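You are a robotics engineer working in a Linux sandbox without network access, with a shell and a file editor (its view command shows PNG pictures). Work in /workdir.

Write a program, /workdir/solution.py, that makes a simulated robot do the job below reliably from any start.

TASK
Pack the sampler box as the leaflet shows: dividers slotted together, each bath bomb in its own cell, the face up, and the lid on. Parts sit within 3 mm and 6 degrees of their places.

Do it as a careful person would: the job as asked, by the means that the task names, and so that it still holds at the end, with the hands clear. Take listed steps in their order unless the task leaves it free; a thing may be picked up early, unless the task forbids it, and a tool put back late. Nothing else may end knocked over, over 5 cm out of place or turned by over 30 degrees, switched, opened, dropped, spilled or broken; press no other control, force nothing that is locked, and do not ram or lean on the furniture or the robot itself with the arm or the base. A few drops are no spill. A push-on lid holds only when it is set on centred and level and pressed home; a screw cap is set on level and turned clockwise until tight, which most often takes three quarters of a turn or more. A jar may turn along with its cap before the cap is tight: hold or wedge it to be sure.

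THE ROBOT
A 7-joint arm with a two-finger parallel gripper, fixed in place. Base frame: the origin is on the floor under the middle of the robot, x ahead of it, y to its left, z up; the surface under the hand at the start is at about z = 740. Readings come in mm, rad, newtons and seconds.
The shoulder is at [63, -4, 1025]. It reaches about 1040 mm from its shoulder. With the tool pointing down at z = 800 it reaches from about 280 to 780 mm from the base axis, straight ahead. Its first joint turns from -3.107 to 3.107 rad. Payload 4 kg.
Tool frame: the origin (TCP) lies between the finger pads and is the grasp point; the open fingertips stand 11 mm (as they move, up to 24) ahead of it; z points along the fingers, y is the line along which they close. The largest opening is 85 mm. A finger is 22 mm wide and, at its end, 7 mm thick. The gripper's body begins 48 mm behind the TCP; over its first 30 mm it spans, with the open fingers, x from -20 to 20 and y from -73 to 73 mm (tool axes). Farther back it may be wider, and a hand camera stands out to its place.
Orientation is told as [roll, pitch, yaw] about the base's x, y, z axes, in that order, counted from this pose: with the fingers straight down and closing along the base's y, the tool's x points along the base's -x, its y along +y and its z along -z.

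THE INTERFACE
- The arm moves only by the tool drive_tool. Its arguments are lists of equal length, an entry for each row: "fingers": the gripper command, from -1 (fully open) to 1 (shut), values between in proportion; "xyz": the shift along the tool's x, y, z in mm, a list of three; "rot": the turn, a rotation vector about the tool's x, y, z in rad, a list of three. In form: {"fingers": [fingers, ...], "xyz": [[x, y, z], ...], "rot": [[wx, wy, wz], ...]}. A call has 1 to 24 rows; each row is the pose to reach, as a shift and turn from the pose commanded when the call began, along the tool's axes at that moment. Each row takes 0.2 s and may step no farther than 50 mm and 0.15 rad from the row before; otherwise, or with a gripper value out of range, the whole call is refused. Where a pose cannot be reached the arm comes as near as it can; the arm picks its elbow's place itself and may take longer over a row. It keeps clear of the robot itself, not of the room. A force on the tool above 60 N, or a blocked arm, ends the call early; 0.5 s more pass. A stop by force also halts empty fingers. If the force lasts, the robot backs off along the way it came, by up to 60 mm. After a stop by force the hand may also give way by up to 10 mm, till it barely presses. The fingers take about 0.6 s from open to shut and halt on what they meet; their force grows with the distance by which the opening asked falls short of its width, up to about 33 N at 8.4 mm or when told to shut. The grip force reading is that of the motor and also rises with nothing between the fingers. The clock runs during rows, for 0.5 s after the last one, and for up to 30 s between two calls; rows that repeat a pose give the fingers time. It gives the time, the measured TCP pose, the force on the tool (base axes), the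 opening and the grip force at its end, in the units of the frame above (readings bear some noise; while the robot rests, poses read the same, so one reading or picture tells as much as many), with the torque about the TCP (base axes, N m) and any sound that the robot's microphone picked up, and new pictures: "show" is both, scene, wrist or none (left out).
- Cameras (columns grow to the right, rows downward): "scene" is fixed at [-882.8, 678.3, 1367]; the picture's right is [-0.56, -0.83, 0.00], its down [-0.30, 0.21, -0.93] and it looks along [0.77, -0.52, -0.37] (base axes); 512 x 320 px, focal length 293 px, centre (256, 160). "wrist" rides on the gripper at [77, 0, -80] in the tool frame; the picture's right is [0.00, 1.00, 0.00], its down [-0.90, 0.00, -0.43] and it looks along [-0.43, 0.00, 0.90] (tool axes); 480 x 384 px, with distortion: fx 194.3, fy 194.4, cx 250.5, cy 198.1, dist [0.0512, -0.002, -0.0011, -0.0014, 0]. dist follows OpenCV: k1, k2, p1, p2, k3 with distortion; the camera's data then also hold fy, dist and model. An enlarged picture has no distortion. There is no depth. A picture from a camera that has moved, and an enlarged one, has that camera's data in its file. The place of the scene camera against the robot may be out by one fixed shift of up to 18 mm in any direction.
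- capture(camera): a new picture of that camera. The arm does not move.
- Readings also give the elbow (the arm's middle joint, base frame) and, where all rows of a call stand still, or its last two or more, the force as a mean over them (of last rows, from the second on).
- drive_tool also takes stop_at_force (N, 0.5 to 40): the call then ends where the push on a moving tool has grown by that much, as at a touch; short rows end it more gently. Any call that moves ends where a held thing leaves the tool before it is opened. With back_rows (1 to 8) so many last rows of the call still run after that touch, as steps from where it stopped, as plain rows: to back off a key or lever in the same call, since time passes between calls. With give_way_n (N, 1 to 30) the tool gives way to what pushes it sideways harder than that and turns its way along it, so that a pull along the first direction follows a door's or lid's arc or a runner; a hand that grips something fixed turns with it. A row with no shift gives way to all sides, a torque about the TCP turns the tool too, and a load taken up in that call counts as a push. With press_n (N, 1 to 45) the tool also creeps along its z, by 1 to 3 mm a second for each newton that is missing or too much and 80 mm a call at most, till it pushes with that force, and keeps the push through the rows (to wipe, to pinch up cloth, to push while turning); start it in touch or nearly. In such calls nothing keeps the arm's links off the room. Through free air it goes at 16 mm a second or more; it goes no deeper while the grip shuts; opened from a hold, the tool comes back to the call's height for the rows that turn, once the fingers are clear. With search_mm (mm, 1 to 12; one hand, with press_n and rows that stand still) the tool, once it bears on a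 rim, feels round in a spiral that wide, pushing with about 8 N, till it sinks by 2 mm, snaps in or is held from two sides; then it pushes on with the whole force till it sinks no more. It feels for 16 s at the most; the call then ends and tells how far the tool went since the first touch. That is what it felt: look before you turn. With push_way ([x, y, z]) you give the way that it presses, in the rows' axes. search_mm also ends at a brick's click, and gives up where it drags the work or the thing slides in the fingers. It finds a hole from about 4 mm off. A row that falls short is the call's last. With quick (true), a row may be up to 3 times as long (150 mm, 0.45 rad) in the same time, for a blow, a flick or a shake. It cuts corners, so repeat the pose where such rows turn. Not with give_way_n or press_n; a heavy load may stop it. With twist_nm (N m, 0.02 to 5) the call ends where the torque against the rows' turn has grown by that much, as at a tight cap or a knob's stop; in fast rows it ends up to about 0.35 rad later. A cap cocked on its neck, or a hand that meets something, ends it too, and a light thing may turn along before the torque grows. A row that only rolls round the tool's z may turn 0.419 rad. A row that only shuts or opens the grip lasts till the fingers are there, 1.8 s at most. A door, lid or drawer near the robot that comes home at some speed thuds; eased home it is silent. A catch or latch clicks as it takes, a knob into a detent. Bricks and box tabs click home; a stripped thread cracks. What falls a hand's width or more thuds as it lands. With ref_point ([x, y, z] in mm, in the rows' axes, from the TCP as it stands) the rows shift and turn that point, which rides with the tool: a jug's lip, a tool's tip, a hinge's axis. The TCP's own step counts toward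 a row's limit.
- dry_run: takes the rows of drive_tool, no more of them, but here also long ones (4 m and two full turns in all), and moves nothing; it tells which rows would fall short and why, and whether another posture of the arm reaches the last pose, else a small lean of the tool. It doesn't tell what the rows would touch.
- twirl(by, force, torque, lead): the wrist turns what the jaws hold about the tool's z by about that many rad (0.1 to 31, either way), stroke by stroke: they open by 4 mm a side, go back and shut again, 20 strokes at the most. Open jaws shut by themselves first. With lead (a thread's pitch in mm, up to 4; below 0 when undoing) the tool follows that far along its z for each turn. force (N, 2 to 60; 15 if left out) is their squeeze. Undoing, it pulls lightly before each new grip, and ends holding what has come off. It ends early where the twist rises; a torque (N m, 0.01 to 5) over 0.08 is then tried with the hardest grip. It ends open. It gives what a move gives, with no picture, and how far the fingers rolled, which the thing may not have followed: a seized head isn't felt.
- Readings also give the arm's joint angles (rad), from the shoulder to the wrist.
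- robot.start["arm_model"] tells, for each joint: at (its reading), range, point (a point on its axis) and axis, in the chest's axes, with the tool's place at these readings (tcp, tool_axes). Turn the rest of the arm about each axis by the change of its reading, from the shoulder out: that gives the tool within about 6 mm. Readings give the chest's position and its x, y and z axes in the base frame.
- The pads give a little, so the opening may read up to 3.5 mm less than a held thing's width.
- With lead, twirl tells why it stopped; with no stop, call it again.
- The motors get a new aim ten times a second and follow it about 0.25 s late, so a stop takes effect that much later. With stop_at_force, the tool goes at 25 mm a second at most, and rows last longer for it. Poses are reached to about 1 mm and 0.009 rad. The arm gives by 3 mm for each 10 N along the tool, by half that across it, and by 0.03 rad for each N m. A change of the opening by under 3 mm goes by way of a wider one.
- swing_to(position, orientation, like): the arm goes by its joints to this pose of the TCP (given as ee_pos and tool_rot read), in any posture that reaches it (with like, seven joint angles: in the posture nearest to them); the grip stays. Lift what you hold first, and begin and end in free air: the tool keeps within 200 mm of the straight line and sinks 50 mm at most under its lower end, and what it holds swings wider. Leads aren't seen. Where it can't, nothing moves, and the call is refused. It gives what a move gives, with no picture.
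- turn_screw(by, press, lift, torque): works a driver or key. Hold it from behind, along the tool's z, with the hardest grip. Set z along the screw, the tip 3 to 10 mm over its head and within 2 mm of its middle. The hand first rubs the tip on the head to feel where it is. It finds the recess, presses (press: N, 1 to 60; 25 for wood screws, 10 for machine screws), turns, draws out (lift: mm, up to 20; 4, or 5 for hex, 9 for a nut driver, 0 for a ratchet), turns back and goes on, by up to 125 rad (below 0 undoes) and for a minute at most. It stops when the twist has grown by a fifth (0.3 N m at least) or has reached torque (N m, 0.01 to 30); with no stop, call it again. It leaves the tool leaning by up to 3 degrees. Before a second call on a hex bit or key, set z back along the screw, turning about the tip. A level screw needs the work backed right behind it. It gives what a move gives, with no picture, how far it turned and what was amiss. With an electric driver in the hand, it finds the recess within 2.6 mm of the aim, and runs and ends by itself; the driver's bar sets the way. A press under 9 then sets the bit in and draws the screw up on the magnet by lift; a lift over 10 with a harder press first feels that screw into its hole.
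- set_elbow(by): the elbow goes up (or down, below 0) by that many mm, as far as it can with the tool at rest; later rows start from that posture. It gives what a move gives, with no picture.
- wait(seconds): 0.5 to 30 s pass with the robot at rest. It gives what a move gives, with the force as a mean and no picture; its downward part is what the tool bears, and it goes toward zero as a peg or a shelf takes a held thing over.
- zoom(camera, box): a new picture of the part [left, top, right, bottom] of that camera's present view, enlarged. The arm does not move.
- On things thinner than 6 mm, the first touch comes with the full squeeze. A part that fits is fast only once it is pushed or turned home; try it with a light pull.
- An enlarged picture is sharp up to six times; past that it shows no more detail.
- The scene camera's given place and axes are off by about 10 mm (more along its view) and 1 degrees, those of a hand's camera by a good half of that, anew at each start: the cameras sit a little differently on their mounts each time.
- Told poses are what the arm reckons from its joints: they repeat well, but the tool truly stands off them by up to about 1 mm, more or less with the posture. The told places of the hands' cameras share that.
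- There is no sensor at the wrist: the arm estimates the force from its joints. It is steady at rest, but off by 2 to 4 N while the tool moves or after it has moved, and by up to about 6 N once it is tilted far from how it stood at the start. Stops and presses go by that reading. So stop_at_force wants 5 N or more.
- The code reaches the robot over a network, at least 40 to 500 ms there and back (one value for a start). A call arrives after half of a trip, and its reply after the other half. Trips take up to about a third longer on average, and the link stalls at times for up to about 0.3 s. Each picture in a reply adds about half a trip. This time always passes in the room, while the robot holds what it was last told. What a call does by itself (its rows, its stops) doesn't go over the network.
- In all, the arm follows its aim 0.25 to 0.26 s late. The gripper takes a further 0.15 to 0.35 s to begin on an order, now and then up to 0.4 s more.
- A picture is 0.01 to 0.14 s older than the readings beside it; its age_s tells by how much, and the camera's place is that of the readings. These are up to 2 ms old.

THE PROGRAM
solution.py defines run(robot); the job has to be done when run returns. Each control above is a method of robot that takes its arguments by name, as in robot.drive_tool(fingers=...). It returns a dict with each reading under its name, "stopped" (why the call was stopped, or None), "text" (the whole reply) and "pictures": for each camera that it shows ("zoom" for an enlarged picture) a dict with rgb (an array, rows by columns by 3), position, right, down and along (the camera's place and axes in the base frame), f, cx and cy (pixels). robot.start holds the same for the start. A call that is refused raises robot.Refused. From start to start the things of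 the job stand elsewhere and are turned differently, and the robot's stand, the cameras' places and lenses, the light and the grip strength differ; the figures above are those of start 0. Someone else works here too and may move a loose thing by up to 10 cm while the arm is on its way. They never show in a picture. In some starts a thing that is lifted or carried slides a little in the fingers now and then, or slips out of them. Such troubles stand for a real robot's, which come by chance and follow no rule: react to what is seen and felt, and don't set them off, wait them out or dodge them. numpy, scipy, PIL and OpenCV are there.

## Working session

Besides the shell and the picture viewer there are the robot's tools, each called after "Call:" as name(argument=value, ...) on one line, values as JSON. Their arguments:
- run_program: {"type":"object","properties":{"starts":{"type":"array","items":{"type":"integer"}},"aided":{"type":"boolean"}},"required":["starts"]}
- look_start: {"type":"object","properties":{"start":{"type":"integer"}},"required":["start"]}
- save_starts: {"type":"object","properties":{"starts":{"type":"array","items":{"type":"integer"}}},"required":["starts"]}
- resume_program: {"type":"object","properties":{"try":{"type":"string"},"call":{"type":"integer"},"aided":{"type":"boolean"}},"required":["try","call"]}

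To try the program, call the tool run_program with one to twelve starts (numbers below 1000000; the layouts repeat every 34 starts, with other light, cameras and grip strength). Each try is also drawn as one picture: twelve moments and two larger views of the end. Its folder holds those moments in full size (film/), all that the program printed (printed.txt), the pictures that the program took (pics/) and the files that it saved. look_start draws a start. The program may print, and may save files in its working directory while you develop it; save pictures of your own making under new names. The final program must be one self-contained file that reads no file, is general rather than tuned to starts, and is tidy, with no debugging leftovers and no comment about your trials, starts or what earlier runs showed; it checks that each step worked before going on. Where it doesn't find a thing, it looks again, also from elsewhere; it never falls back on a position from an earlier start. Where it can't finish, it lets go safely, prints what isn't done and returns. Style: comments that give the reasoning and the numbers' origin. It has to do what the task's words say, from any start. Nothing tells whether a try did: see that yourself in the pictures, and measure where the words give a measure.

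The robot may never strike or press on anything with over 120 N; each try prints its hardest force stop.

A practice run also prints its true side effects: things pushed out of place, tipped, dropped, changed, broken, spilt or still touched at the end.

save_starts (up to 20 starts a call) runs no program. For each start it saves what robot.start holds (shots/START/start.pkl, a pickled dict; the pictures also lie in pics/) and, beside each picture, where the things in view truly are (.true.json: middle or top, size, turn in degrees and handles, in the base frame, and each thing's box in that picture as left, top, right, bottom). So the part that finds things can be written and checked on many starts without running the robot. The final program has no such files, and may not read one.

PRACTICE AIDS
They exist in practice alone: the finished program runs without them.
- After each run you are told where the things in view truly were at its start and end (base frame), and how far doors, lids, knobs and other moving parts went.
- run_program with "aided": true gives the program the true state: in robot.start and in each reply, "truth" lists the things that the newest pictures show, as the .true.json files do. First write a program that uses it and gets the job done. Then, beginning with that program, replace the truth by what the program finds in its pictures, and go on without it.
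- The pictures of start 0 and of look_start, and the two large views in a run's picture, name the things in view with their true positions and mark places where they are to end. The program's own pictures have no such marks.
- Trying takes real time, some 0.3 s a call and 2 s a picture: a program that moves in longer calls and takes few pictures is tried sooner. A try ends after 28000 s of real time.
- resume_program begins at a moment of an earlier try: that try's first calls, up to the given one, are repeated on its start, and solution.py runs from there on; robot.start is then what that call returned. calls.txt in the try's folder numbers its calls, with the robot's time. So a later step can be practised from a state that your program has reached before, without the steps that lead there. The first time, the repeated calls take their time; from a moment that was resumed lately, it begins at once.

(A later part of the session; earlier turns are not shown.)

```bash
    spare''','''    """For each hand pose (box frame) and rise: the shift that fits the fingers into a cell, and their play.

    spare''')
open('src/c_arm.py','w').write(s)

s=open('src/d_job.py').read()
between("TRIES = 6","# Survey poses",'''TRIES = 8    # for each part
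TOUCH = 8    # N; the force reading is off by up to 4 N while the hand moves
DETOUR = 16  # the cost above which a bath bomb is rather set down on the way and taken anew

# How far a pose may be out along and about its own axes, before a fit.
ON_TABLE = (10, 10, 0.3, FIXED, FIXED, 0.1)  # its height is known
LOOSE = (10, 10, 10, 0.05, 0.05, 0.1)

''')
between("def standing","    def views",'''def standing(its_kind):
    """The doubt for a part that stands upright; a bath bomb's outline tells nothing of its turn."""
    return 10, 10, its_kind.rest[1], FIXED, FIXED, 0.1 if len(its_kind.yaws) > 1 else FIXED


class Scout:
    """Knows where everything is, gets about among it, and looks for what is not known."""

    def __init__(self, robot):
        self.eyes = Eyes()
        self.arm = Arm(robot, self.eyes)
        self.table = TABLE
        self.box = self.leaflet = None
        self.loose = []       # parts that are still to be packed
        self.packed = []      # parts in their places, posed in the box
        self.held = None      # posed in the tool's frame
        self.way_back = None  # where the hand was before it went in close
        self.surveys = 0

    def space(self, gap, without=None, load=None):
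        things = [self.leaflet, self.box, *self.loose]
        things += [Thing(spot.kind, self.box.pose @ spot.pose) for spot in self.packed]
        return Space(self.arm, self.table, [t for t in things if t and t is not without], gap, load)

    def travel(self, goal):
        self.way_back = None
        space = self.space(max(self.arm.gap, self.arm.asked), load=self.held)
        self.arm.move(*space.route(self.arm.pose, goal), step=28 if self.held else 44)
        self.arm.raise_elbow()
        self.way_back = goal

''')
rep('''    # ------------------------------------------------------------ finding things

''','')
between("    def survey","        if self.box:",'''    def survey(self):
        """Pictures of the whole table from 390 above it, well over the leaflet; each time from elsewhere."""
        height, turn = TABLE + 390, (0, -10, 10)[self.surveys % 3]
        self.surveys += 1
        poses = hand_poses([[*apply(upright(self.arm.shoulder, rad(a + turn)), np.array([r, 0, 0]))[:2],
                             height, rad(a + turn), rad(pitch), 0] for r, a, pitch in SURVEY])
''')
rep('''        middle, radius = self.workspace()
        for lid in self.notice''','''        middle, radius = self.workspace()
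        self.loose = []
        for lid in self.notice''')
rep('''        score, pose = scan(pictures, BOX, middle, radius)[0]
        if score > 0.45:
            self.box = Thing(BOX, pose)
''','''        score, pose = scan(pictures, BOX, middle, radius)[0]
        if score > 0.45 and not self.packed:
            self.box = Thing(BOX, pose)
''')
rep('''            places = [self.box.pose @ spot for k, spot in self.packed if k.colour == its_kind.colour]''','''            places = [self.box.pose @ spot.pose for spot in self.packed if spot.kind is its_kind]''')
between("    def examine",None,'''    def search(self, its_kind, place):
        """Looks around a place; someone may have moved a part by 100, or it may have rolled."""
        self.go_and_see(np.r_[place[:2], self.table + 20], 300)
        self.notice([self.arm.look()], its_kind, place, 170, 3)

    def look_all_over(self):
        pictures = self.survey()
        self.find_furniture(pictures)
        self.find_parts(pictures)
        self.look_in_box()

    def cell_of(self, pose):
        """The cell of the box that a pose lies in, or None."""
        place = (inv(self.box.pose) @ pose)[:2, 3]
        return np.round(place / CELL).astype(int) if abs(place).max() < WALL else None

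    def trouble(self, thing):
        """For choosing among like parts: a sure match first, and then the one at the handiest distance."""
        if self.cell_of(thing.pose) is not None:
            return -1
        hidden = self.eyes.hidden(thing.place + 400 * UP, thing.place + ring(40, 0, 6)).any()
        unsure = max(1.4 * thing.kind.least - thing.score, 0)
        return abs(norm((thing.place - self.arm.shoulder)[:2]) - 500) + 400 * hidden + 1e4 * unsure


class Packer(Scout):
    """Moves the parts.  A spot is a part as it is to lie, posed in the box."""

    def __init__(self, robot):
        super().__init__(robot)
        self.vacated = []  # parts as they stood when they were taken: places known to bear them
        self.redone = []   # a spot for each time that its part was not well in it
        self.flaws = {}    # what had to be left as it was, by spot

    # ------------------------------------------------------------ choosing a grip

    def rate_takes(self, thing, hands):
        """Hand poses for taking a part, fitted into its cell if it lies in one, and their costs."""
        its_kind, cell = thing.kind, self.cell_of(thing.pose)
        if its_kind.drops is None or cell is None:
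            space = self.space(its_kind.opening, thing)
            return hands, space.cost(hands, (-35 * hands[:, :3, 2], its_kind.lift * UP))
        # Fingers that come down beside their aim shove the bath bomb over, or take it off centre.
        shifts, play = into_cell(inv(self.box.pose) @ hands, cell, its_kind.width + 2.8, np.arange(0, 2.1, 0.5), 0)
        shifts = shifts @ self.box.pose[:3, :3].T
        aside = abs(shifts @ hands[:, :3, :3])
        cost = np.where((play > -0.3) & (aside[..., :2] < 7).all(2), aside @ [0.3, 1, 2], np.inf)
        hands = shifted(hands, shifts[np.arange(len(hands)), cost.argmin(1)])
        return hands, cost.min(1) + self.space(its_kind.width, thing).cost(hands, (25 * UP, 50 * UP))

    def rate_puts(self, spot, hands, without=None):
        """Hand poses for putting a part in its spot, fitted into its cell if it has one, and their costs."""
        its_kind, extra = spot.kind, 0
        if its_kind.drops is not None:
            cell = np.round(spot.place[:2] / CELL)
            shifts, play = into_cell(inv(self.box.pose) @ hands, cell, its_kind.release, its_kind.drops, 1.2)
            # The scatter of a landing grows with the fall; a shift is an error from the outset.
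            cost = (0.6 * (shifts[..., 2] - its_kind.drops[0]) + 2 * (shifts[..., :2] ** 2).sum(2)
                    + np.where(play > 0.5, 4 / np.maximum(play, 0.5), np.inf))
            hands = shifted(hands, shifts[np.arange(len(hands)), cost.argmin(1)] @ self.box.pose[:3, :3].T)
            extra = cost.min(1)
        return hands, extra + self.space(its_kind.release, without).cost(hands, (25 * UP, 50 * UP))

    def plan(self, thing, spot, picture=None):
        """The hand's pose for the best grip on a part that also serves at its spot; None if there is none.

        The part is only turned about the vertical on its way, so both ends share one lean.
        """
        its_kind, best = thing.kind, (np.inf, None)
        turning = misfit(its_kind, its_kind.headings - its_kind.headings[:, None])
        for lean in sorted(its_kind.leans, key=norm):
            if 6 * norm(lean) > best[0]:
                break
            hands = grips(its_kind, lean)
            takes, take_cost = self.rate_takes(thing, thing.pose @ hands)
            put_cost = (self.rate_puts(spot, self.box.pose @ spot.pose @ hands, thing)[1] + turning).min(1)
            if its_kind in ROUND.values() and self.resting_places(its_kind):
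                put_cost = np.minimum(put_cost, DETOUR + 2)
            if picture and its_kind is FACE:
                take_cost += self.clutter(picture, takes)
            cost = take_cost + put_cost + 6 * norm(lean)
            if cost.min() < best[0]:
                best = cost.min(), takes[cost.argmin()]
        return best[1]

    def clutter(self, picture, takes):
        """Cost of edges under the fingertips: the face is held below the height of a pan's rim."""
        feet = grid([-11, -5, 0, 5, 11], [25, 28, 31, 34, 37], [tip_ahead(FACE.width)])
        feet = np.array([[apply(take, feet * [1, side, 1]) for side in (1, -1)] for take in takes])
        light = np.nan_to_num(picture.read('light', feet), nan=1.0)
        return 15 * np.ptp(light, axis=2).max(1)

    def hands_at(self, pose):
        """The hand's poses with the held part at a pose, turned every way; and what each turn costs."""
        turns = self.held.kind.headings
        hands = np.array([pose @ upright((0, 0, 0), turn) @ inv(self.held.pose) for turn in turns])
        return hands, misfit(self.held.kind, turns)

    def aim(self, spot):
        """The best pose of the hand for letting the held part go at its spot, and its cost."""
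        hands, turning = self.hands_at(self.box.pose @ spot.pose)
        hands, cost = self.rate_puts(spot, hands)
        return hands[np.argmin(cost + turning)], np.min(cost + turning)

    def resting_places(self, its_kind):
        """Where such a part can be set down: where one like it stood, and nothing stands now."""
        return [old.pose for old in self.vacated if old.kind.hold == its_kind.hold
                and all(norm(old.place - thing.place) > 20 for thing in self.loose)]

    # ------------------------------------------------------------ taking a part

    def examine(self, thing, spot):
        """Measures a loose part from near by; gives the picture, or None if the part is not there."""
        its_kind = thing.kind
        self.go_and_see(thing.place + 18 * UP, 170 + 0.5 * abs(its_kind.hull).max(), self.plan(thing, spot))
        picture = self.arm.look(thing.bounds(22))
        if thing in self.notice([picture], its_kind, thing.place, 24, 2):
            thing.pose, share = fit([picture], its_kind, thing.pose, standing(its_kind))
            if share > 0.5 and its_kind is FACE:
                thing.pose = self.face_up(picture, thing.pose)
            if share > 0.5:
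                return picture
        self.loose.remove(thing)
        self.search(its_kind, thing.place)
        return None

    @staticmethod
    def face_up(picture, pose):
        pose = turn_face(picture, pose)
        if pose is None:
            raise Mishap('its face does not show')
        return pose

    def find(self, spot):
        """A loose part for a spot, and a near picture of it."""
        for surveyed in (False, True):
            for _ in range(4):
                things = [thing for thing in self.loose if thing.kind is spot.kind]
                if not things:
                    break
                thing = min(things, key=self.trouble)
                picture = self.examine(thing, spot)
                if picture:
                    return thing, picture
            if not surveyed:
                self.look_all_over()
        raise Mishap('it was not found')

    def pick(self, thing, spot, picture):
        arm, its_kind = self.arm, thing.kind
        take = self.plan(thing, spot, picture)
        if take is None:
            thing.score = 0  # another of its kind, if there is one, is tried next
            raise Mishap('the hand finds no room for it')
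        in_box = self.cell_of(thing.pose) is not None
        in_cell = in_box and its_kind.drops is not None
        back = UP if in_cell else -take[:3, 2]
        opening = arm.asked = its_kind.width + 2.8 if in_cell else its_kind.opening
        self.travel(shifted(take, 35 * back))
        # A last look: it shows that the part is still there, and its height by parallax.
        second = arm.look(thing.bounds(10))
        pose, share = fit([picture, second], its_kind, thing.pose, standing(its_kind), (4, 2.5, 1.5, 1.5))
        if share < 0.4:
            raise Mishap('it is no longer where it was seen')
        if not in_cell:
            take = pose @ inv(thing.pose) @ take
        thing.pose = pose
        arm.move(shifted(take, 25 * back), take, step=5, touch=TOUCH)
        if apart(arm.pose, take)[0] > 2.5:
            raise Mishap('the fingers met something on the way to it')
        arm.grip(its_kind.squeeze)
        if not arm.holding or abs(arm.gap - its_kind.width) > 6:
            arm.grip(opening)
            raise Mishap('the fingers missed it')
        self.loose.remove(thing)
        self.vacated += [] if in_box else [thing]
        self.held = Thing(its_kind, inv(arm.pose) @ thing.pose)
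        self.held.pose[1, 3] -= apply(self.held.pose, its_kind.hold[0] * UP)[1]  # the fingers centre it
        self.held.gap = arm.gap
        self.way_back = None
        arm.move(shifted(arm.pose, (its_kind.entry if in_box else its_kind.lift) * UP), step=8)

    def measure_held(self, picture):
        """Finds how the part sits in the fingers: it may have slid along the pads."""
        held, hand = self.held, self.arm.pose
        if held.kind in ROUND.values():
            # The camera looks at it aslant and mixes up x and z.  The opening does not:
            # where it is held, the ball narrows by 0.85 for each mm that it slides out.
            held.pose[2, 3] += (held.gap - self.arm.gap) / 0.85
            held.gap = self.arm.gap
        pose, share = fit([picture], held.kind, hand @ held.pose, held.kind.play, axes=hand[:3, :3])
        if share < 0.3:
            raise Mishap('it is not seen in the fingers')
        held.pose = inv(hand) @ pose

    # ------------------------------------------------------------ putting it down

    def let_go(self, opening):
        arm, its_kind = self.arm, self.held.kind
        self.held = None
        if its_kind in ROUND.values():
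            # Open wide enough to drop it, the fingers may jam in a cell and would lift the box.
            gap = arm.gap
            arm.grip(gap + 4)
            opening = gap + 0.8
        arm.grip(opening)
        arm.move(shifted(arm.pose, 35 * UP), step=8)

    def set_aside(self):
        """Sets the held part down where the hand can come at it upright."""
        its_kind, options = self.held.kind, []
        space = self.space(its_kind.opening)
        for pose in self.resting_places(its_kind):
            hands, turning = self.hands_at(pose)
            again = space.cost(pose @ grips(its_kind, np.zeros(2)), [35 * UP]).min()
            cost = space.cost(hands, [35 * UP]) + turning + min(again, 100)
            options.append((cost.min(), hands[cost.argmin()]))
        cost, goal = min(options, key=lambda option: option[0], default=(np.inf, None))
        if cost == np.inf:
            raise Mishap('no place was found to set it down')
        self.travel(shifted(goal, (its_kind.lift + 10) * UP))
        self.arm.move(shifted(goal, (2 if its_kind in ROUND.values() else -1) * UP), step=4, touch=TOUCH)
        if self.arm.pose[2, 3] - goal[2, 3] > 6:
            raise Mishap('something is in the way where it was to be set down')
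        self.loose.append(Thing(its_kind, goal @ self.held.pose))
        self.let_go(its_kind.release)

    def level(self):
        """A divider that met something has pivoted in the fingers: stands it across a corner of the rim."""
        corners = [self.hands_at(self.box.pose @ upright((0, 0, 0), turn) @ upright((40, 40, RIM), -np.pi / 4))[0]
                   for turn in every(90)]
        hands = np.vstack(corners)
        goal = hands[self.space(self.arm.gap).cost(hands, [25 * UP]).argmin()]
        self.travel(shifted(goal, 25 * UP))
        self.arm.move(shifted(goal, -8 * UP), step=2, touch=2.5 * TOUCH)
        self.held.pose = inv(shifted(goal, (self.arm.pose[2, 3] - goal[2, 3]) * UP)) @ goal @ self.held.pose
        self.arm.move(self.way_back, step=8)

    def put(self, spot):
        arm, its_kind = self.arm, spot.kind
        goal, cost = self.aim(spot)
        if cost == np.inf:
            raise Mishap('the hand finds no room at its place')
        # A teal divider is measured over the box's middle, where its end is clear of the teal guides.
        aside = self.box.pose[:3, :3] @ (spot.place * [0, -1, 0]) * (its_kind is TEAL)
        self.travel(shifted(goal, aside + (its_kind.entry + 16) * UP))
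        picture = arm.look()
        self.measure_held(picture)
        if its_kind is not LID and not self.measure_box(picture):
            self.look_in_box()
            raise Mishap('the box had been moved')
        goal, cost = self.aim(spot)
        if cost == np.inf:
            raise Mishap('it has slid too far in the fingers')
        path = [shifted(goal, height * UP) for height in (its_kind.entry, 7.5)]
        if its_kind in ROUND.values():
            # The fingers' spines pass the rim with 1.5 more to spare.
            inward = self.box.pose[:3, :3] @ (spot.place * [-1.5, -1.5, 0] / CELL)
            path = [shifted(pose, inward) for pose in path] + path[1:]
        arm.move(path[0], step=10)
        self.way_back = path[0]
        # What rests on something is pushed 3 further, which the arm's give turns into 10 N at most.
        arm.move(*path[1:], shifted(goal, (-3 if its_kind.drops is None else 0) * UP), step=3, touch=TOUCH)
        if arm.pose[2, 3] - goal[2, 3] > 4:
            raise Mishap('it does not go in')
        if its_kind is LID and not arm.move(shifted(goal, -12 * UP), step=1.5, touch=2 * TOUCH):
            raise Mishap('the box was not felt under it')
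        self.let_go(its_kind.release)

    def press(self, spot):
        """Presses a divider home with shut fingers; tells how high it stands above its place."""
        arm = self.arm
        goal = arm.pose
        top = apply(self.box.pose @ spot.pose, DIVIDER * UP)
        goal[:3, 3] = top - tip_ahead(0) * goal[:3, 2] + 11 * abs(goal[2, 0]) * UP
        arm.grip(0)
        arm.move(shifted(goal, 6 * UP), shifted(goal, -4 * UP), step=2, touch=TOUCH)
        height = arm.pose[2, 3] - goal[2, 3]
        arm.move(shifted(arm.pose, 20 * UP), step=10)
        return height

    # ------------------------------------------------------------ checking and trying again

    def fault(self, spot, picture):
        """How a part lies at its spot: its pose (None if it is not there), and what is wrong with that."""
        its_kind, place = spot.kind, self.box.pose @ spot.pose
        doubt = (LOOSE if its_kind is LID else (5, 5, 1, FIXED, FIXED, FIXED) if its_kind.drops is not None
                 else (0.5, 5, 1.5, FIXED, FIXED, 0.05))
        pose, share = fit([picture], its_kind, place, doubt, (8, 6, 4, 2.5, 1.5))
        if share < 0.4:
            return None, 'it is not in its place'
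        off = inv(place) @ pose
        if its_kind is LID:
            # Level and this low, it can only be around the box, which it may have shoved a little.
            seated = abs(off[2, 3]) < 3 and tilt_of(off) < rad(2.5) and norm(off[:2, 3]) < 10
            return pose, None if seated else 'it is not home'
        # 3 mm are allowed, and the picture is good to 0.4.
        return pose, None if norm(off[:2, 3]) < 2.6 else f'it lies {norm(off[:2, 3]):.1f} mm off its place'

    def check(self, spot, picture):
        """Books a part as packed if it lies well, or cannot be helped; as loose again if not."""
        pose, fault = self.fault(spot, picture)
        if spot in self.packed:
            self.packed.remove(spot)
        self.flaws.pop(spot, None)
        if fault and pose is not None and spot.kind.drops is not None and self.redone.count(spot) >= 2:
            self.flaws[spot], fault = fault, None
        if not fault:
            self.packed.append(spot)
            return
        self.redone.append(spot)
        if pose is None:
            self.search(spot.kind, self.box.place)
        else:
            self.loose.append(Thing(spot.kind, pose))
        raise Mishap(fault)

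    def pack(self, spot):
        """One try at one part."""
        its_kind = spot.kind
        if not self.held:
            thing, picture = self.find(spot)
            self.pick(thing, spot, picture)
        if its_kind in ROUND.values() and self.aim(spot)[1] > DETOUR and self.resting_places(its_kind):
            self.set_aside()
            thing, picture = self.find(spot)
            self.pick(thing, spot, picture)
        self.put(spot)
        if its_kind in (TEAL, GOLD) and self.press(spot) > 2.5:
            self.loose.append(Thing(its_kind, self.box.pose @ spot.pose))
            raise Mishap('it stands too high')
        if its_kind is LID:
            self.go_and_see(self.box.place + 50 * UP, 230)
            self.check(spot, self.arm.look(self.box.bounds(18)))
        else:
            self.check(spot, self.look_in_box())

    def recover(self, tries):
        """Gets the hand clear after a mishap, and finds out anew what may have been wrong."""
        arm, lost = self.arm, None
        if self.held and not arm.holding:
            lost, self.held = Thing(self.held.kind, arm.pose @ self.held.pose), None
        if self.way_back is not None:
            arm.move(self.way_back, step=10)
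        if lost:
            self.search(lost.kind, lost.place)
        elif self.held and self.held.kind in (TEAL, GOLD):
            self.level()
        elif self.held and (self.held.kind is LID or tries % 2 == 0):
            self.set_aside()
            self.look_in_box()
        elif not self.held and self.surveys and self.box and tries % 3 == 0:
            self.look_all_over()

    def attempt(self, name, action, *arguments):
        """Does something till it works; tells whether it did."""
        troubles = (Mishap, self.arm.robot.Refused)
        for tries in range(1, TRIES + 1):
            try:
                action(*arguments)
                return True
            except troubles as trouble:
                print(f'{name}: {trouble}')
            try:
                self.recover(tries)
            except troubles as trouble:
                print(f'{name}: {trouble}')
        return False

    def next_spot(self):
        """Of the first step that is not done, the part that is the least trouble to get."""
        def trouble(spot):
            return min((self.trouble(thing) for thing in self.loose if thing.kind is spot.kind), default=1e4)

        for step in STEPS:
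            spots = [spot for spot in step if spot not in self.packed]
            if spots:
                return min(spots, key=trouble)
        return None

    def finish(self):
        while self.next_spot():
            spot = self.next_spot()
            if not self.attempt(spot.kind.name, self.pack, spot):
                break
        missing = [spot.kind.name for step in STEPS for spot in step if spot not in self.packed]
        missing += [f'{spot.kind.name} ({flaw})' for spot, flaw in self.flaws.items()]
        print('Not done: ' + ', '.join(missing) if missing else 'The box is packed.')


def run(robot):
    packer = Packer(robot)
    if packer.attempt('getting the bearings', packer.get_bearings):
        packer.finish()
    else:
        print('Not done: nothing is packed.')
''')
open('src/d_job.py','w').write(s)

s=open('dev/hook.py').read()
rep("def fit(pictures,k,pose,doubt,*a):\n    p,sh=_fit(pictures,k,pose,doubt,*a)","def fit(pictures,k,pose,doubt,*a,**kw):\n    p,sh=_fit(pictures,k,pose,doubt,*a,**kw)")
rep("if r.get('stopped') or snd:","if name!='set_elbow' and (r.get('stopped') or snd):")
rep("'PACKED'%","'PACKED'%") if False else None
rep("a[0].name))","a[0].kind.name))")
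rep("_KINDS=[BOX,EMPTY_BOX,LEAFLET,TEAL,GOLD,FACE,LID,*ROUND.values()]","_KINDS=[BOX,EMPTY_BOX,LEAFLET,TEAL,GOLD,FACE,LID,*ROUND.values(),*sum(STEPS,[])]")
rep("import io\n",'''def _fault(s,r,spot,pic):
    if r[0] is None: print('  FAULT absent'); return
    off=inv(s.box.pose@spot.pose)@r[0]; y=''
    if spot.kind is FACE:
        f=turn_face(pic,r[0]); y='yaw %s'%(None if f is None else round(np.degrees(wrap(yaw_of(inv(s.box.pose@spot.pose)@f),np.pi)),1))
    print('  off',spot.kind.name,np.round(spot.place[:2]/CELL).astype(int),off[:3,3].round(1),y,_true(spot.kind,s.box.pose@spot.pose))
_wrap(Packer,'fault',_fault)
_lg=Packer.let_go
def _let_go(s,o):
    h=inv(s.box.pose)@s.arm.pose; t=h@s.held.pose
    print('  [%d] let go'%_R.n,_hand(h),'part',_show(t),'gap',s.arm.gap); _lg(s,o)
Packer.let_go=_let_go
import io
''')
between("_wrap(Packer,'put'","_wrap(Packer,'press'","")
open('dev/hook.py','w').write(s)
E
dev/mk.sh
cat > dev/offline.py <<'E'
exec(open('/workdir/dev/lib.py').read())
import json
def world(s):
    T={}
    for f in glob.glob(f'/workdir/shots/{s}/pics/*.true.json'):
        j=json.load(open(f)); j=j if isinstance(j,list) else j.get('things',j)
        for t in j: T[(t['name'],tuple(t.get('centre') or t.get('middle') or t.get('top')))]=t
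    P=Packer(SimpleNamespace(start=pickle.load(open(f'/workdir/shots/{s}/start.pkl','rb'))))
    for (n,c),t in T.items():
        y=rad(t.get('yaw') or 0); c=np.array(c)
        if n=='sampler box': P.box=Thing(BOX,upright(c-23*UP,y))
        if n=='sampler leaflet': P.leaflet=Thing(LEAFLET,upright((*c[:2],740),y)@frame((0,3,0))); P.eyes.sheet=P.leaflet.pose@SHEET
        if n=='sampler lid': P.loose.append(Thing(LID,upright(c-21*UP,y)))
        if n=='card divider': P.loose.append(Thing(TEAL,upright(c-14*UP,y)))
        if n=='mini bath bomb': P.loose.append(Thing(ROUND['pink'],upright(c-18*UP)))
        if n=='mini face bath bomb': P.loose.append(Thing(FACE,upright(c-11*UP,y)))
    return P
def ang(T): return np.degrees(Rotation.from_matrix(T[:3,:3]*[1,-1,-1]).as_euler('ZYX')*[1,-1,1]).round().astype(int)
if __name__=='__main__':
  for s in map(int,sys.argv[1:]):
    P=world(s); out=[]; t0=time.time(); sh=P.arm.shoulder
    for step in STEPS:
        for spot in step:
            k=spot.kind; k2=TEAL if k is GOLD else ROUND['pink'] if k in ROUND.values() else k
            c=[t for t in P.loose if t.kind is k2]
            if not c: P.packed.append(spot); continue
            t=min(c,key=P.trouble); t.kind=k
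            take=P.plan(t,spot); P.loose.remove(t); o='%s%d'%(k.name[0],norm((t.place-sh)[:2]))
            if take is None: o+=' NONE'
            else:
                P.held=Thing(k,inv(take)@t.pose); g,cost=P.aim(spot); a=ang(take); off=(inv(P.box.pose@spot.pose)@g@P.held.pose)[:3,3]
                if abs(a[1:]).max()>0: o+=' p%d r%d'%(a[1],a[2])
                if k in ROUND.values(): o+=' d%.0f s%.1f'%(off[2],norm(off[:2])) if cost<=DETOUR else ' DETOUR'
                elif cost>20: o+=' c%.0f'%cost
                P.held=None; P.vacated.append(t)
            out.append(o); P.packed.append(spot)
    print(s,'box %d'%norm((P.box.place-sh)[:2]),'|'.join(out),'%.0fs'%(time.time()-t0))
E
python3 dev/offline.py 5 0 4 9 10 16 17 19 20 12
```

```text
1546 solution.py
5 box 441 t554|t575|g596|g618|p448 p-5 r0 d3 s0.0|b575 d3 s0.0|g590 p0 r5 d4 s0.0|p363 d3 s0.0|f384|p649 d3 s0.0|g652 p0 r-5 d4 s0.0|b661 d3 s0.0|p761 p10 r0 d3 s0.6|l709 p3 r0 7s
0 box 500 t527|t549|g572|g595|p502 p0 r5 d4 s0.0|b564 d3 s0.0|g418 p5 r0 d3 s0.0|p388 d3 s0.0|f729 p6 r0|p361 d3 s0.0|g332 p-5 r0 d3 s0.0|b318 d3 s0.0|p315 p0 r-5 d4 s0.0|l689 7s
4 box 711 t638 p5 r0|t662|g686|g711 p15 r0|p509 p15 r0 d7 s0.5|b514 p5 r5 d6 s0.0|g535 p0 r-5 d4 s0.0|p543 p15 r0 d5 s0.0|f712 p6 r0|p442 d3 s0.0|g561 p5 r5 d5 s0.6|b647 d3 s0.0|p856 p20 r15 d14 s0.2|l810 p18 r0 8s
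9 box 517 t559|t589 p5 r0|g621|g651|p465 p-5 r0 d3 s0.0|b542 d3 s0.0|g670 p5 r-15 d12 s0.0|p760 p10 r0 d5 s0.0|f632|p659 p52 r-15 DETOUR|l768 p12 r0 7s
10 box 691 t713 p5 r0|p495 p-5 r0 d3 s0.0|b505 d3 s0.0|g539 p0 r5 d4 s0.0|p557 d3 s0.0|f817 p18 r0|p633 p10 r0 d5 s0.0|g638 p0 r-5 d4 s0.0|b647 p5 r0 d4 s0.0|p705 p10 r0 d3 s0.6|l814 p21 r0 8s
16 box 690 t673 p5 r0|t697|g721 p5 r0|g746 p10 r0|p503 p0 r5 d4 s0.0|b504 p10 r0 d5 s0.0|g513 p10 r0 d3 s0.6|p565 d3 s0.0|f536|p577 p5 r0 d4 s0.0|g661 p-5 r0 d3 s0.0|b680 d3 s0.0|p780 p15 r0 d7 s0.5|l845 p27 r0 8s
17 box 674 t628|t657|g685|g714 p5 r0|p514 p5 r0 d3 s0.0|b545 p5 r0 d4 s0.0|g558 p10 r0 d3 s0.6|p607 d3 s0.0|f510|p679 d3 s0.0|g749 p0 r10 d7 s0.2|b801 p15 r0 d5 s0.0|p932 p36 r15 d14 s1.8|l824 p24 r0 8s
19 box 435 t556|t578|g602|g627|p520 p5 r0 d3 s0.0|b466 d3 s0.0|g572 p5 r0 d3 s0.0|p394 d3 s0.0|p610 d3 s0.0|g625 p-5 r0 d3 s0.0|b373 d3 s0.0|p647 p0 r-5 d4 s0.0|l724 p3 r0 7s
20 box 678 t690|t710|g733 p5 r0|g755 p15 r0|p516 p10 r0 d3 s0.6|b528 d3 s0.0|g454 p0 r-5 d4 s0.0|p429 p5 r0 d4 s0.0|f507|p608 d3 s0.0|g614 p0 r5 d4 s0.0|b374 d3 s0.0|l845 p24 r0 6s
12 box 626 t555|t580|g607|g635|p513 p-5 r0 d3 s0.0|b525 d3 s0.0|g468 p0 r5 d4 s0.0|p451 d3 s0.0|f844 p24 r0|p420 d3 s0.0|g614 p0 r-5 d4 s0.0|b618 d3 s0.0|p666 p5 r0 d3 s0.0|l740 p6 r0 7s
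```

```bash
cd /workdir && wc -l src/*.py && cat src/a_shapes.py
```

```text
  364 src/a_shapes.py
  240 src/b_vision.py
  235 src/c_arm.py
  610 src/d_job.py
 1449 total
"""Packs the sampler box: teal dividers, gold dividers, three rows of bath bombs, lid.

Everything is found with the wrist camera: first roughly, in a survey from high up,
then closely, by fitting each part's known outline to a near picture.  The camera's
mount is calibrated on the box's dots.  Each part is measured again in the fingers
before it goes in, and in the box afterwards; a step that failed is done anew.

Units are mm, rad and N.  A pose is a 4x4 matrix in the base frame.
"""
from types import SimpleNamespace

import cv2
import numpy as np
from scipy.ndimage import gaussian_filter1d, map_coordinates
from scipy.optimize import least_squares
from scipy.spatial.transform import Rotation

rad = np.radians
inv = np.linalg.inv
norm = np.linalg.norm


class Mishap(Exception):
    """A step did not work out; the text says how."""


# ---------------------------------------------------------------- geometry

UP = np.array([0.0, 0.0, 1.0])


def wrap(angle, period=2 * np.pi):
    return (angle + period / 2) % period - period / 2


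def unit(v):
    return v / norm(v, axis=-1, keepdims=True)


def frame(place=(0, 0, 0), turn=(0, 0, 0)):
    """Pose from a place and a rotation vector."""
    pose = np.eye(4)
    pose[:3, :3] = Rotation.from_rotvec(turn).as_matrix()
    pose[:3, 3] = place
    return pose


def upright(place, yaw=0.0):
    return frame(place, yaw * UP)


def yaw_of(pose):
    return np.arctan2(pose[..., 1, 0], pose[..., 0, 0])


def tilt_of(pose):
    return np.arccos(np.clip(pose[2, 2], -1, 1))


def apply(pose, points):
    return points @ pose[:3, :3].T + pose[:3, 3]


def shifted(poses, by):
    poses = poses.copy()
    poses[..., :3, 3] += by
    return poses


def apart(a, b):
    """Distance and angle between poses."""
    trace = (a[..., :3, :3] * b[..., :3, :3]).sum((-1, -2))
    return (norm(a[..., :3, 3] - b[..., :3, 3], axis=-1),
            np.arccos(np.clip((trace - 1) / 2, -1, 1)))


def grid(*axes):
    """All combinations of the values, one to a row."""
    return np.stack(np.meshgrid(*axes, indexing='ij'), -1).reshape(-1, len(axes)).astype(float)


def ring(radius, z, count):
    angle = np.arange(count) * 2 * np.pi / count
    return np.c_[radius * np.cos(angle), radius * np.sin(angle), np.full(count, float(z))]


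def fourfold(points):
    return np.vstack([apply(upright((0, 0, 0), k * np.pi / 2), points) for k in range(4)])


def hand_poses(rows):
    """Tool poses from rows of x, y, z, heading, pitch, roll.

    With all angles zero the fingers point down and the camera is on the +x side.
    The heading turns the camera's side about the vertical; a positive pitch swings
    the fingers toward that side, which lifts the camera.
    """
    rows = np.atleast_2d(rows)
    poses = np.tile(np.eye(4), (len(rows), 1, 1))
    turn = Rotation.from_euler('ZYX', rows[:, 3:] * [1, -1, 1])
    poses[:, :3, :3] = turn.as_matrix() * [1, -1, -1]
    poses[:, :3, 3] = rows[:, :3]
    return poses


# ---------------------------------------------------------------- the kit
# Sizes were measured in close pictures.  A part's origin is the middle of its underside.

TABLE = 740.0           # from the robot's description; the calibration refines it
FLOOR, RIM = 4.0, 46.0  # the box's floor and rim above the table
CELL = 56.65            # from one dot on the box's floor to the next
WALL = 84.0             # from the box's middle to the inside of a wall
DIVIDER = 28.0          # a divider's height
LID_TOP, LID_SEAT = 22.0, 28.0  # lid's top face above its edge; that edge above the table

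# The dots' colours by cell.  The box's x runs along the purple dots, as do its guides.
DOTS = {(-1, 1): 'pink', (0, 1): 'blue', (1, 1): 'green',
        (-1, 0): 'purple', (0, 0): 'gold', (1, 0): 'purple',
        (-1, -1): 'green', (0, -1): 'blue', (1, -1): 'pink'}

# Hue (degrees), usual and greatest strength of each colour in the plane of log(R/G) and
# log(B/G), counted from the table's own colour, so that light and colour cast drop out.
# The bath bombs are pastel: what is more vivid than they are is something else.
COLOURS = {'pink': (28, 0.22, 0.75), 'purple': (70, 0.25, 0.9), 'blue': (131, 0.3, 0.75),
           'green': (-148, 0.2, 0.75), 'teal': (176, 0.45, 9), 'gold': (-76, 0.45, 9)}


def block(centre, half, rounding=0.0):
    """An obstacle: a cuboid, grown all round by the rounding."""
    return frame(centre), np.array(half, float), rounding


def square_edges(layer, across, along, z, way):
    """Edge samples on a square's four sides; the layer falls outward (1) or inward (-1)."""
    points = grid([across], along, [z])
    same = np.ones((len(points), 1))
    return layer, fourfold(points), fourfold(same * [way, 0, 0]), fourfold(same * [0, 1, 0])


def dot_edges(cell, colour):
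    out = ring(1, 0, 12)
    return colour, 9.8 * out + [*np.multiply(cell, CELL), FLOOR], out, np.cross(UP, out)


def kind(name, **facts):
    """What is known of a kind of thing.

    marks     (colour, points, weight): where that colour shows (+) and where not (-)
    least     the score of those marks from which it counts as found
    rest      how high above the table it stands at first (pans: 4), and the doubt of that
    yaws      the turns to try when scanning for it
    hull      corners of its convex body, whose outline shows in its colour
    edges     further edges: (layer, points, way in which the layer falls, tangents)
    solids    its body as an obstacle;  balls: the same as spheres, when it is carried
    symmetry  the turn about its axis after which it fits its place again
    skew      the cost of going in at any other turn
    headings  the hand's headings to choose from;  leans: its (pitch, roll)
    hold      the height on its axis that the fingers aim at, and how far short they stop
    width     the opening that is read when it is held; opening, squeeze, release: as asked
    play      how far it may move in the fingers, along and about the tool's axes
    lift      the height by which it is clear of what it stood in
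    entry     the height above its place at which it is clear of the box
    drops     for a bath bomb, the heights above its place at which it may be let go
    """
    return SimpleNamespace(**{'name': name, 'hull': None, 'edges': [], 'drops': None, 'skew': np.inf, **facts})


FIXED = 1e-3  # a doubt so small that a fit leaves that part of a pose alone


def every(step, span=360):
    return rad(np.arange(0, span, step))


BOX = kind(
    'box', yaws=every(4, 180),
    # Half way up between a dot and a bath bomb lying on it: either will do.
    marks=[(colour, ring(4, 12, 3) + [*np.multiply(cell, CELL), 0], 1 / 9)
           for cell, colour in DOTS.items()],
    # The rim, 168 inside and 174 outside, is lit from above: brighter than all around it.
    edges=[square_edges('light', across, np.linspace(-76, 76, 20), RIM, way)
           for across, way in ((WALL, -1), (WALL + 3, 1))],
    solids=[block((x, y, RIM / 2), (1.5 if x else 87, 1.5 if y else 87, RIM / 2))
            for x, y in ((85.5, 0), (-85.5, 0), (0, 85.5), (0, -85.5))]
    # The pairs of posts that guide the teal dividers.
    + [block((x, y, 18), (3.5, 8, 18)) for x, y in grid([-80.5, 80.5], [-CELL / 2, CELL / 2])])
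EMPTY_BOX = kind('box', edges=BOX.edges + [dot_edges(*dot) for dot in DOTS.items()])

# The leaflet is an A3 sheet that leans back by 28 degrees over a 420 x 193 base, on two
# ribs.  It is known by its three teal pictures of the lid.  Its solids are grown by
# 8 mm, as it is only seen from afar.
SHEET = frame((0, -96.5, 3), (rad(62), 0, 0))
SHEET_SIZE = (420.0, 297.0)
LID_PICTURES = np.array([[(-123.5, 84, 0), (-60, 70, 0), (-78, 12, 0), (-141.5, 26, 0)],
                         [(67, 79, 0), (137, 79, 0), (137, 9, 0), (67, 9, 0)],
                         [(33, 159, 0), (80, 148.5, 0), (67.5, 105, 0), (20.5, 115.5, 0)]])


def on_sheet(scale):
    """The lid pictures' corners, drawn toward their middles or pushed away from them."""
    middles = LID_PICTURES.mean(1, keepdims=True)
    points = apply(SHEET, (middles + scale * (LID_PICTURES - middles)).reshape(-1, 3))
    points[:, 2] = np.round(points[:, 2] / 10) * 10  # few heights make for a quick scan
    return points


def sheet_edges(share):
    corners = apply(SHEET, LID_PICTURES)
    sides = (np.roll(corners, -1, 1) - corners).reshape(-1, 3)
    return ('teal', corners.reshape(-1, 3) + share * sides,
            np.cross(SHEET[:3, 2], unit(sides)), unit(sides))


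LEAFLET = kind(
    'leaflet', yaws=every(3), marks=[('teal', on_sheet(0.55), 1), ('teal', on_sheet(1.4), -1)],
    edges=[sheet_edges(share) for share in (0.15, 0.3, 0.7, 0.85)],
    solids=[(SHEET @ frame((0, 148.5, 0)), np.array([210, 148.5, 1.5]), 8.0)]
    + [block((x, 0.165 * z, z), (2, 96.5 - 0.36 * (z - 22), 22), 8.0)
       for x in (-126, 126) for z in range(22, 264, 44)])


def divider(colour):
    """A card 166 x 3 x 28 with bevelled corners.

    The fingers pinch it flat, so the hand can only lean in the card's own plane.
    """
    along = np.linspace(-70, 70, 13)
    return kind(
        colour + ' divider', colour=colour, least=0.18, rest=(FLOOR, 0.5), yaws=every(2, 180),
        marks=[(colour, grid(along, [0], [25]), 0.7),
               (colour, grid(along, [-16, 16], [25]), -1),
               (colour, grid([-80, -77, 77, 80], [0], [25]), 0.3),
               (colour, grid([-92, -89, -86, 86, 89, 92], [0], [25]), -0.4)],
        hull=np.vstack([grid([-x, x], [-1.5, 1.5], [z])
                        for x, z in ((81, 0), (83, 2), (83, 24), (80.5, DIVIDER))]),
        solids=[block((0, 0, 14), (83, 1.5, 14))],
        balls=grid(np.linspace(-76, 76, 9), [0], [7, 21], [7]),
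        symmetry=np.pi, headings=every(180), leans=rad(grid(range(-15, 36, 5), [0])),
        hold=(14, 0), width=3, opening=18, squeeze=0, release=14,
        play=(3, 0.7, 1.5, 0.005, 0.01, 0.01), lift=36, entry=46)


def round_bomb(colour):
    """A ball of radius 19 on a small flat; a belt of radius 20 runs round its middle, 17 up.

    Belt and fingers together are too wide for a cell, so it is held by the fingertips
    3.5 above its middle (from 6 on it pops out), and let go just over the floor.
    """
    return kind(
        colour + ' bath bomb', colour=colour, least=0.45, rest=(2, 3), yaws=[0.0],
        marks=[(colour, ring(13.5, 18, 12), 1), (colour, ring(30, 18, 16), -1)],
        hull=np.vstack([ring(19 * np.cos(a), 17 + 19 * np.sin(a), 36) for a in rad(np.arange(-60, 81, 10))]
                       + [ring(19.9, z, 36) for z in (15.5, 18.5)]),
        solids=[block((0, 0, 17), (0, 0, 0), 20)], balls=np.array([[0, 0, 19, 19.0]]),
        symmetry=rad(15), headings=every(15),
        leans=rad(np.vstack([grid(range(-15, 16, 5), range(-15, 16, 5)),
                             grid(range(20, 61, 8), [-15, 0, 15])])),
        hold=(17, 3.5), width=35.2, opening=48, squeeze=27, release=36,
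        play=(3, 0.5, 0.3, FIXED, FIXED, FIXED), lift=15, entry=44, drops=np.arange(3, 15))


TEAL, GOLD = divider('teal'), divider('gold')
ROUND = {colour: round_bomb(colour) for colour in ('pink', 'blue', 'green', 'purple')}

# The face: a straight band of radius 21 and height 10 under a dome that ends at 21.  Only the
# band gives a hold, and band and fingers are wider than a cell: it is let go over the dividers.
FACE = kind(
    'face bath bomb', colour='gold', least=0.4, rest=(2, 3), yaws=[0.0],
    marks=[('gold', ring(16, 12, 12), 1), ('gold', ring(30, 10, 16), -1)],
    hull=np.vstack([ring(r, z, 36) for r, z in
                    ((21, 0), (21, 10), (18, 14.5), (14, 18), (8, 20.3), (2, 21))]),
    solids=[block((0, 0, 5), (5, 5, 0), 16)], balls=np.array([[0, 0, 16, 16.0]]),
    symmetry=np.pi, skew=25, headings=every(15),
    leans=rad(np.vstack([grid(range(-18, 43, 6), [0])])),
    hold=(4.5, 0), width=41, opening=54, squeeze=31, release=47,
    play=(2, 0.5, 1.5, FIXED, FIXED, FIXED), lift=15, entry=20, drops=np.arange(20, 36))
# Points on the two lenses of its glasses, which lie along its x.
LENSES = np.vstack([ring(r, 18, 4 * r) + [x, 3.8, 0] for r in (2, 4, 6) for x in (-9.3, 9.3)])
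FACE_YAW = rad(60)  # of the glasses in the box, as the leaflet draws them

# The lid is 182 square, crossed by ribbons 14.6 wide, and is carried by its bow.
LID = kind(
    'lid', colour='teal', least=0.5, rest=(FLOOR, 2), yaws=every(3, 90),
    marks=[('teal', fourfold(grid([20, 50, 82], [20, 50, 82], [LID_TOP])), 1),
           ('teal', fourfold(grid([104], [-60, 60], [LID_TOP])), -0.5),
           ('teal', fourfold(grid([35, 60, 85], [0], [LID_TOP])), -0.5)],
    hull=grid([-91, 91], [-91, 91], [0, LID_TOP]),
    edges=[square_edges('teal', 7.3, np.r_[-86:-31:6, 32:87:6], LID_TOP, -1)],
    solids=[block((0, 0, 11), (91, 91, 11)), block((0, 0, 25), (0, 0, 0), 20)],
    balls=grid(np.linspace(-82, 82, 6), np.linspace(-82, 82, 6), [11], [13]),
    symmetry=np.pi / 2, headings=every(45), leans=rad(grid(range(0, 37, 3), [0])),
    hold=(LID_TOP + 3, 0), width=42, opening=62, squeeze=0, release=58,
    play=(4, 4, 4, 0.04, 0.04, 0.04), lift=25, entry=26)


class Thing:
    """One thing on the table, in the hand or in the box."""

    def __init__(self, its_kind, pose, score=1.0):
        self.kind, self.pose, self.score = its_kind, pose, score

    @property
    def place(self):
        return self.pose[:3, 3]

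    def bounds(self, margin):
        """Corners of a cuboid around it, with a margin at the sides."""
        x, y, z = self.kind.hull.max(0) if self.kind.hull is not None else (87, 87, RIM)
        return apply(self.pose, grid([-x - margin, x + margin], [-y - margin, y + margin], [0, z]))

    def solids(self):
        return [(self.pose @ pose, half, rounding) for pose, half, rounding in self.kind.solids]


# The leaflet's steps in their order: the parts of each, posed in the box.
STEPS = [
    [Thing(TEAL, upright((0, side * CELL / 2, FLOOR))) for side in (1, -1)],
    [Thing(GOLD, upright((side * CELL / 2, 0, FLOOR), np.pi / 2)) for side in (1, -1)],
    *[[Thing(ROUND[DOTS[x, y]], upright((x * CELL, y * CELL, FLOOR))) if x or y
       else Thing(FACE, upright((0, 0, FLOOR), FACE_YAW)) for x in (-1, 0, 1)] for y in (1, 0, -1)],
    [Thing(LID, upright((0, 0, LID_SEAT)))]]


# ---------------------------------------------------------------- the hand's shape

CAMERA = np.array([77.0, 0.0, -80.0])  # in the tool frame, from the robot's description


def tip_ahead(gap):
    """How far the fingertips stand ahead of the TCP (found by touching the table)."""
    return np.interp(gap, [20, 42, 60, 85], [24, 22.3, 18.8, 11])


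def finger_edges(gap):
    """Points (tool frame) on the fingers' outer edges.

    Measured by pushing a wall with them: each is a pad, 22 x 7, backed from 6 above its
    tip by a spine that is 13.4 wide and brings it to a thickness of 14.
    """
    def outer(half, thickness, first):
        edge = np.vstack([grid([-half, half], [0], np.arange(0, 30)),
                          grid(np.linspace(-half, half, 7), [0], [0])])
        return (edge + [0, gap / 2 + thickness, first - tip_ahead(gap)]) * [1, 1, -1]

    finger = np.vstack([outer(11, 7, 0), outer(6.7, 10.7, 5.8), outer(6.7, 13.9, 8)])
    return np.vstack([finger, finger * [1, -1, 1]])


def finger_balls(gap, side):
    """Spheres (x, y, z, radius; tool frame) for one finger: pad, spine and linkage."""
    y, tip = gap / 2, tip_ahead(gap)
    pad = grid([-7.5, 7.5], [y + 3.5], tip - np.array([3.5, 14, 25]), [3.5])
    spine = grid([0], [y + 7], tip - np.array([13, 24]), [7])
    links = [[0, y + 10, tip - 42, 14], [0, y + 20, tip - 57, 15],
             [0, 53, -65, 20], [0, 25, -68, 22]]
    return np.vstack([pad, spine, links]) * [1, side, 1, 1]


def hand_balls(gap):
    """The whole hand: fingers, body, camera and cable plug, the last three with 3 mm to spare."""
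    body = [[0, 48, -88, 21], [0, -48, -88, 21], [62, 25, -155, 27], [62, -25, -155, 27],
            [82, 0, -92, 31], [55, 0, -105, 23], [-50, 0, -118, 27]]
    return np.vstack([finger_balls(gap, 1), finger_balls(gap, -1), body,
                      grid([0], [0], range(-105, -320, -35), [49])])
```

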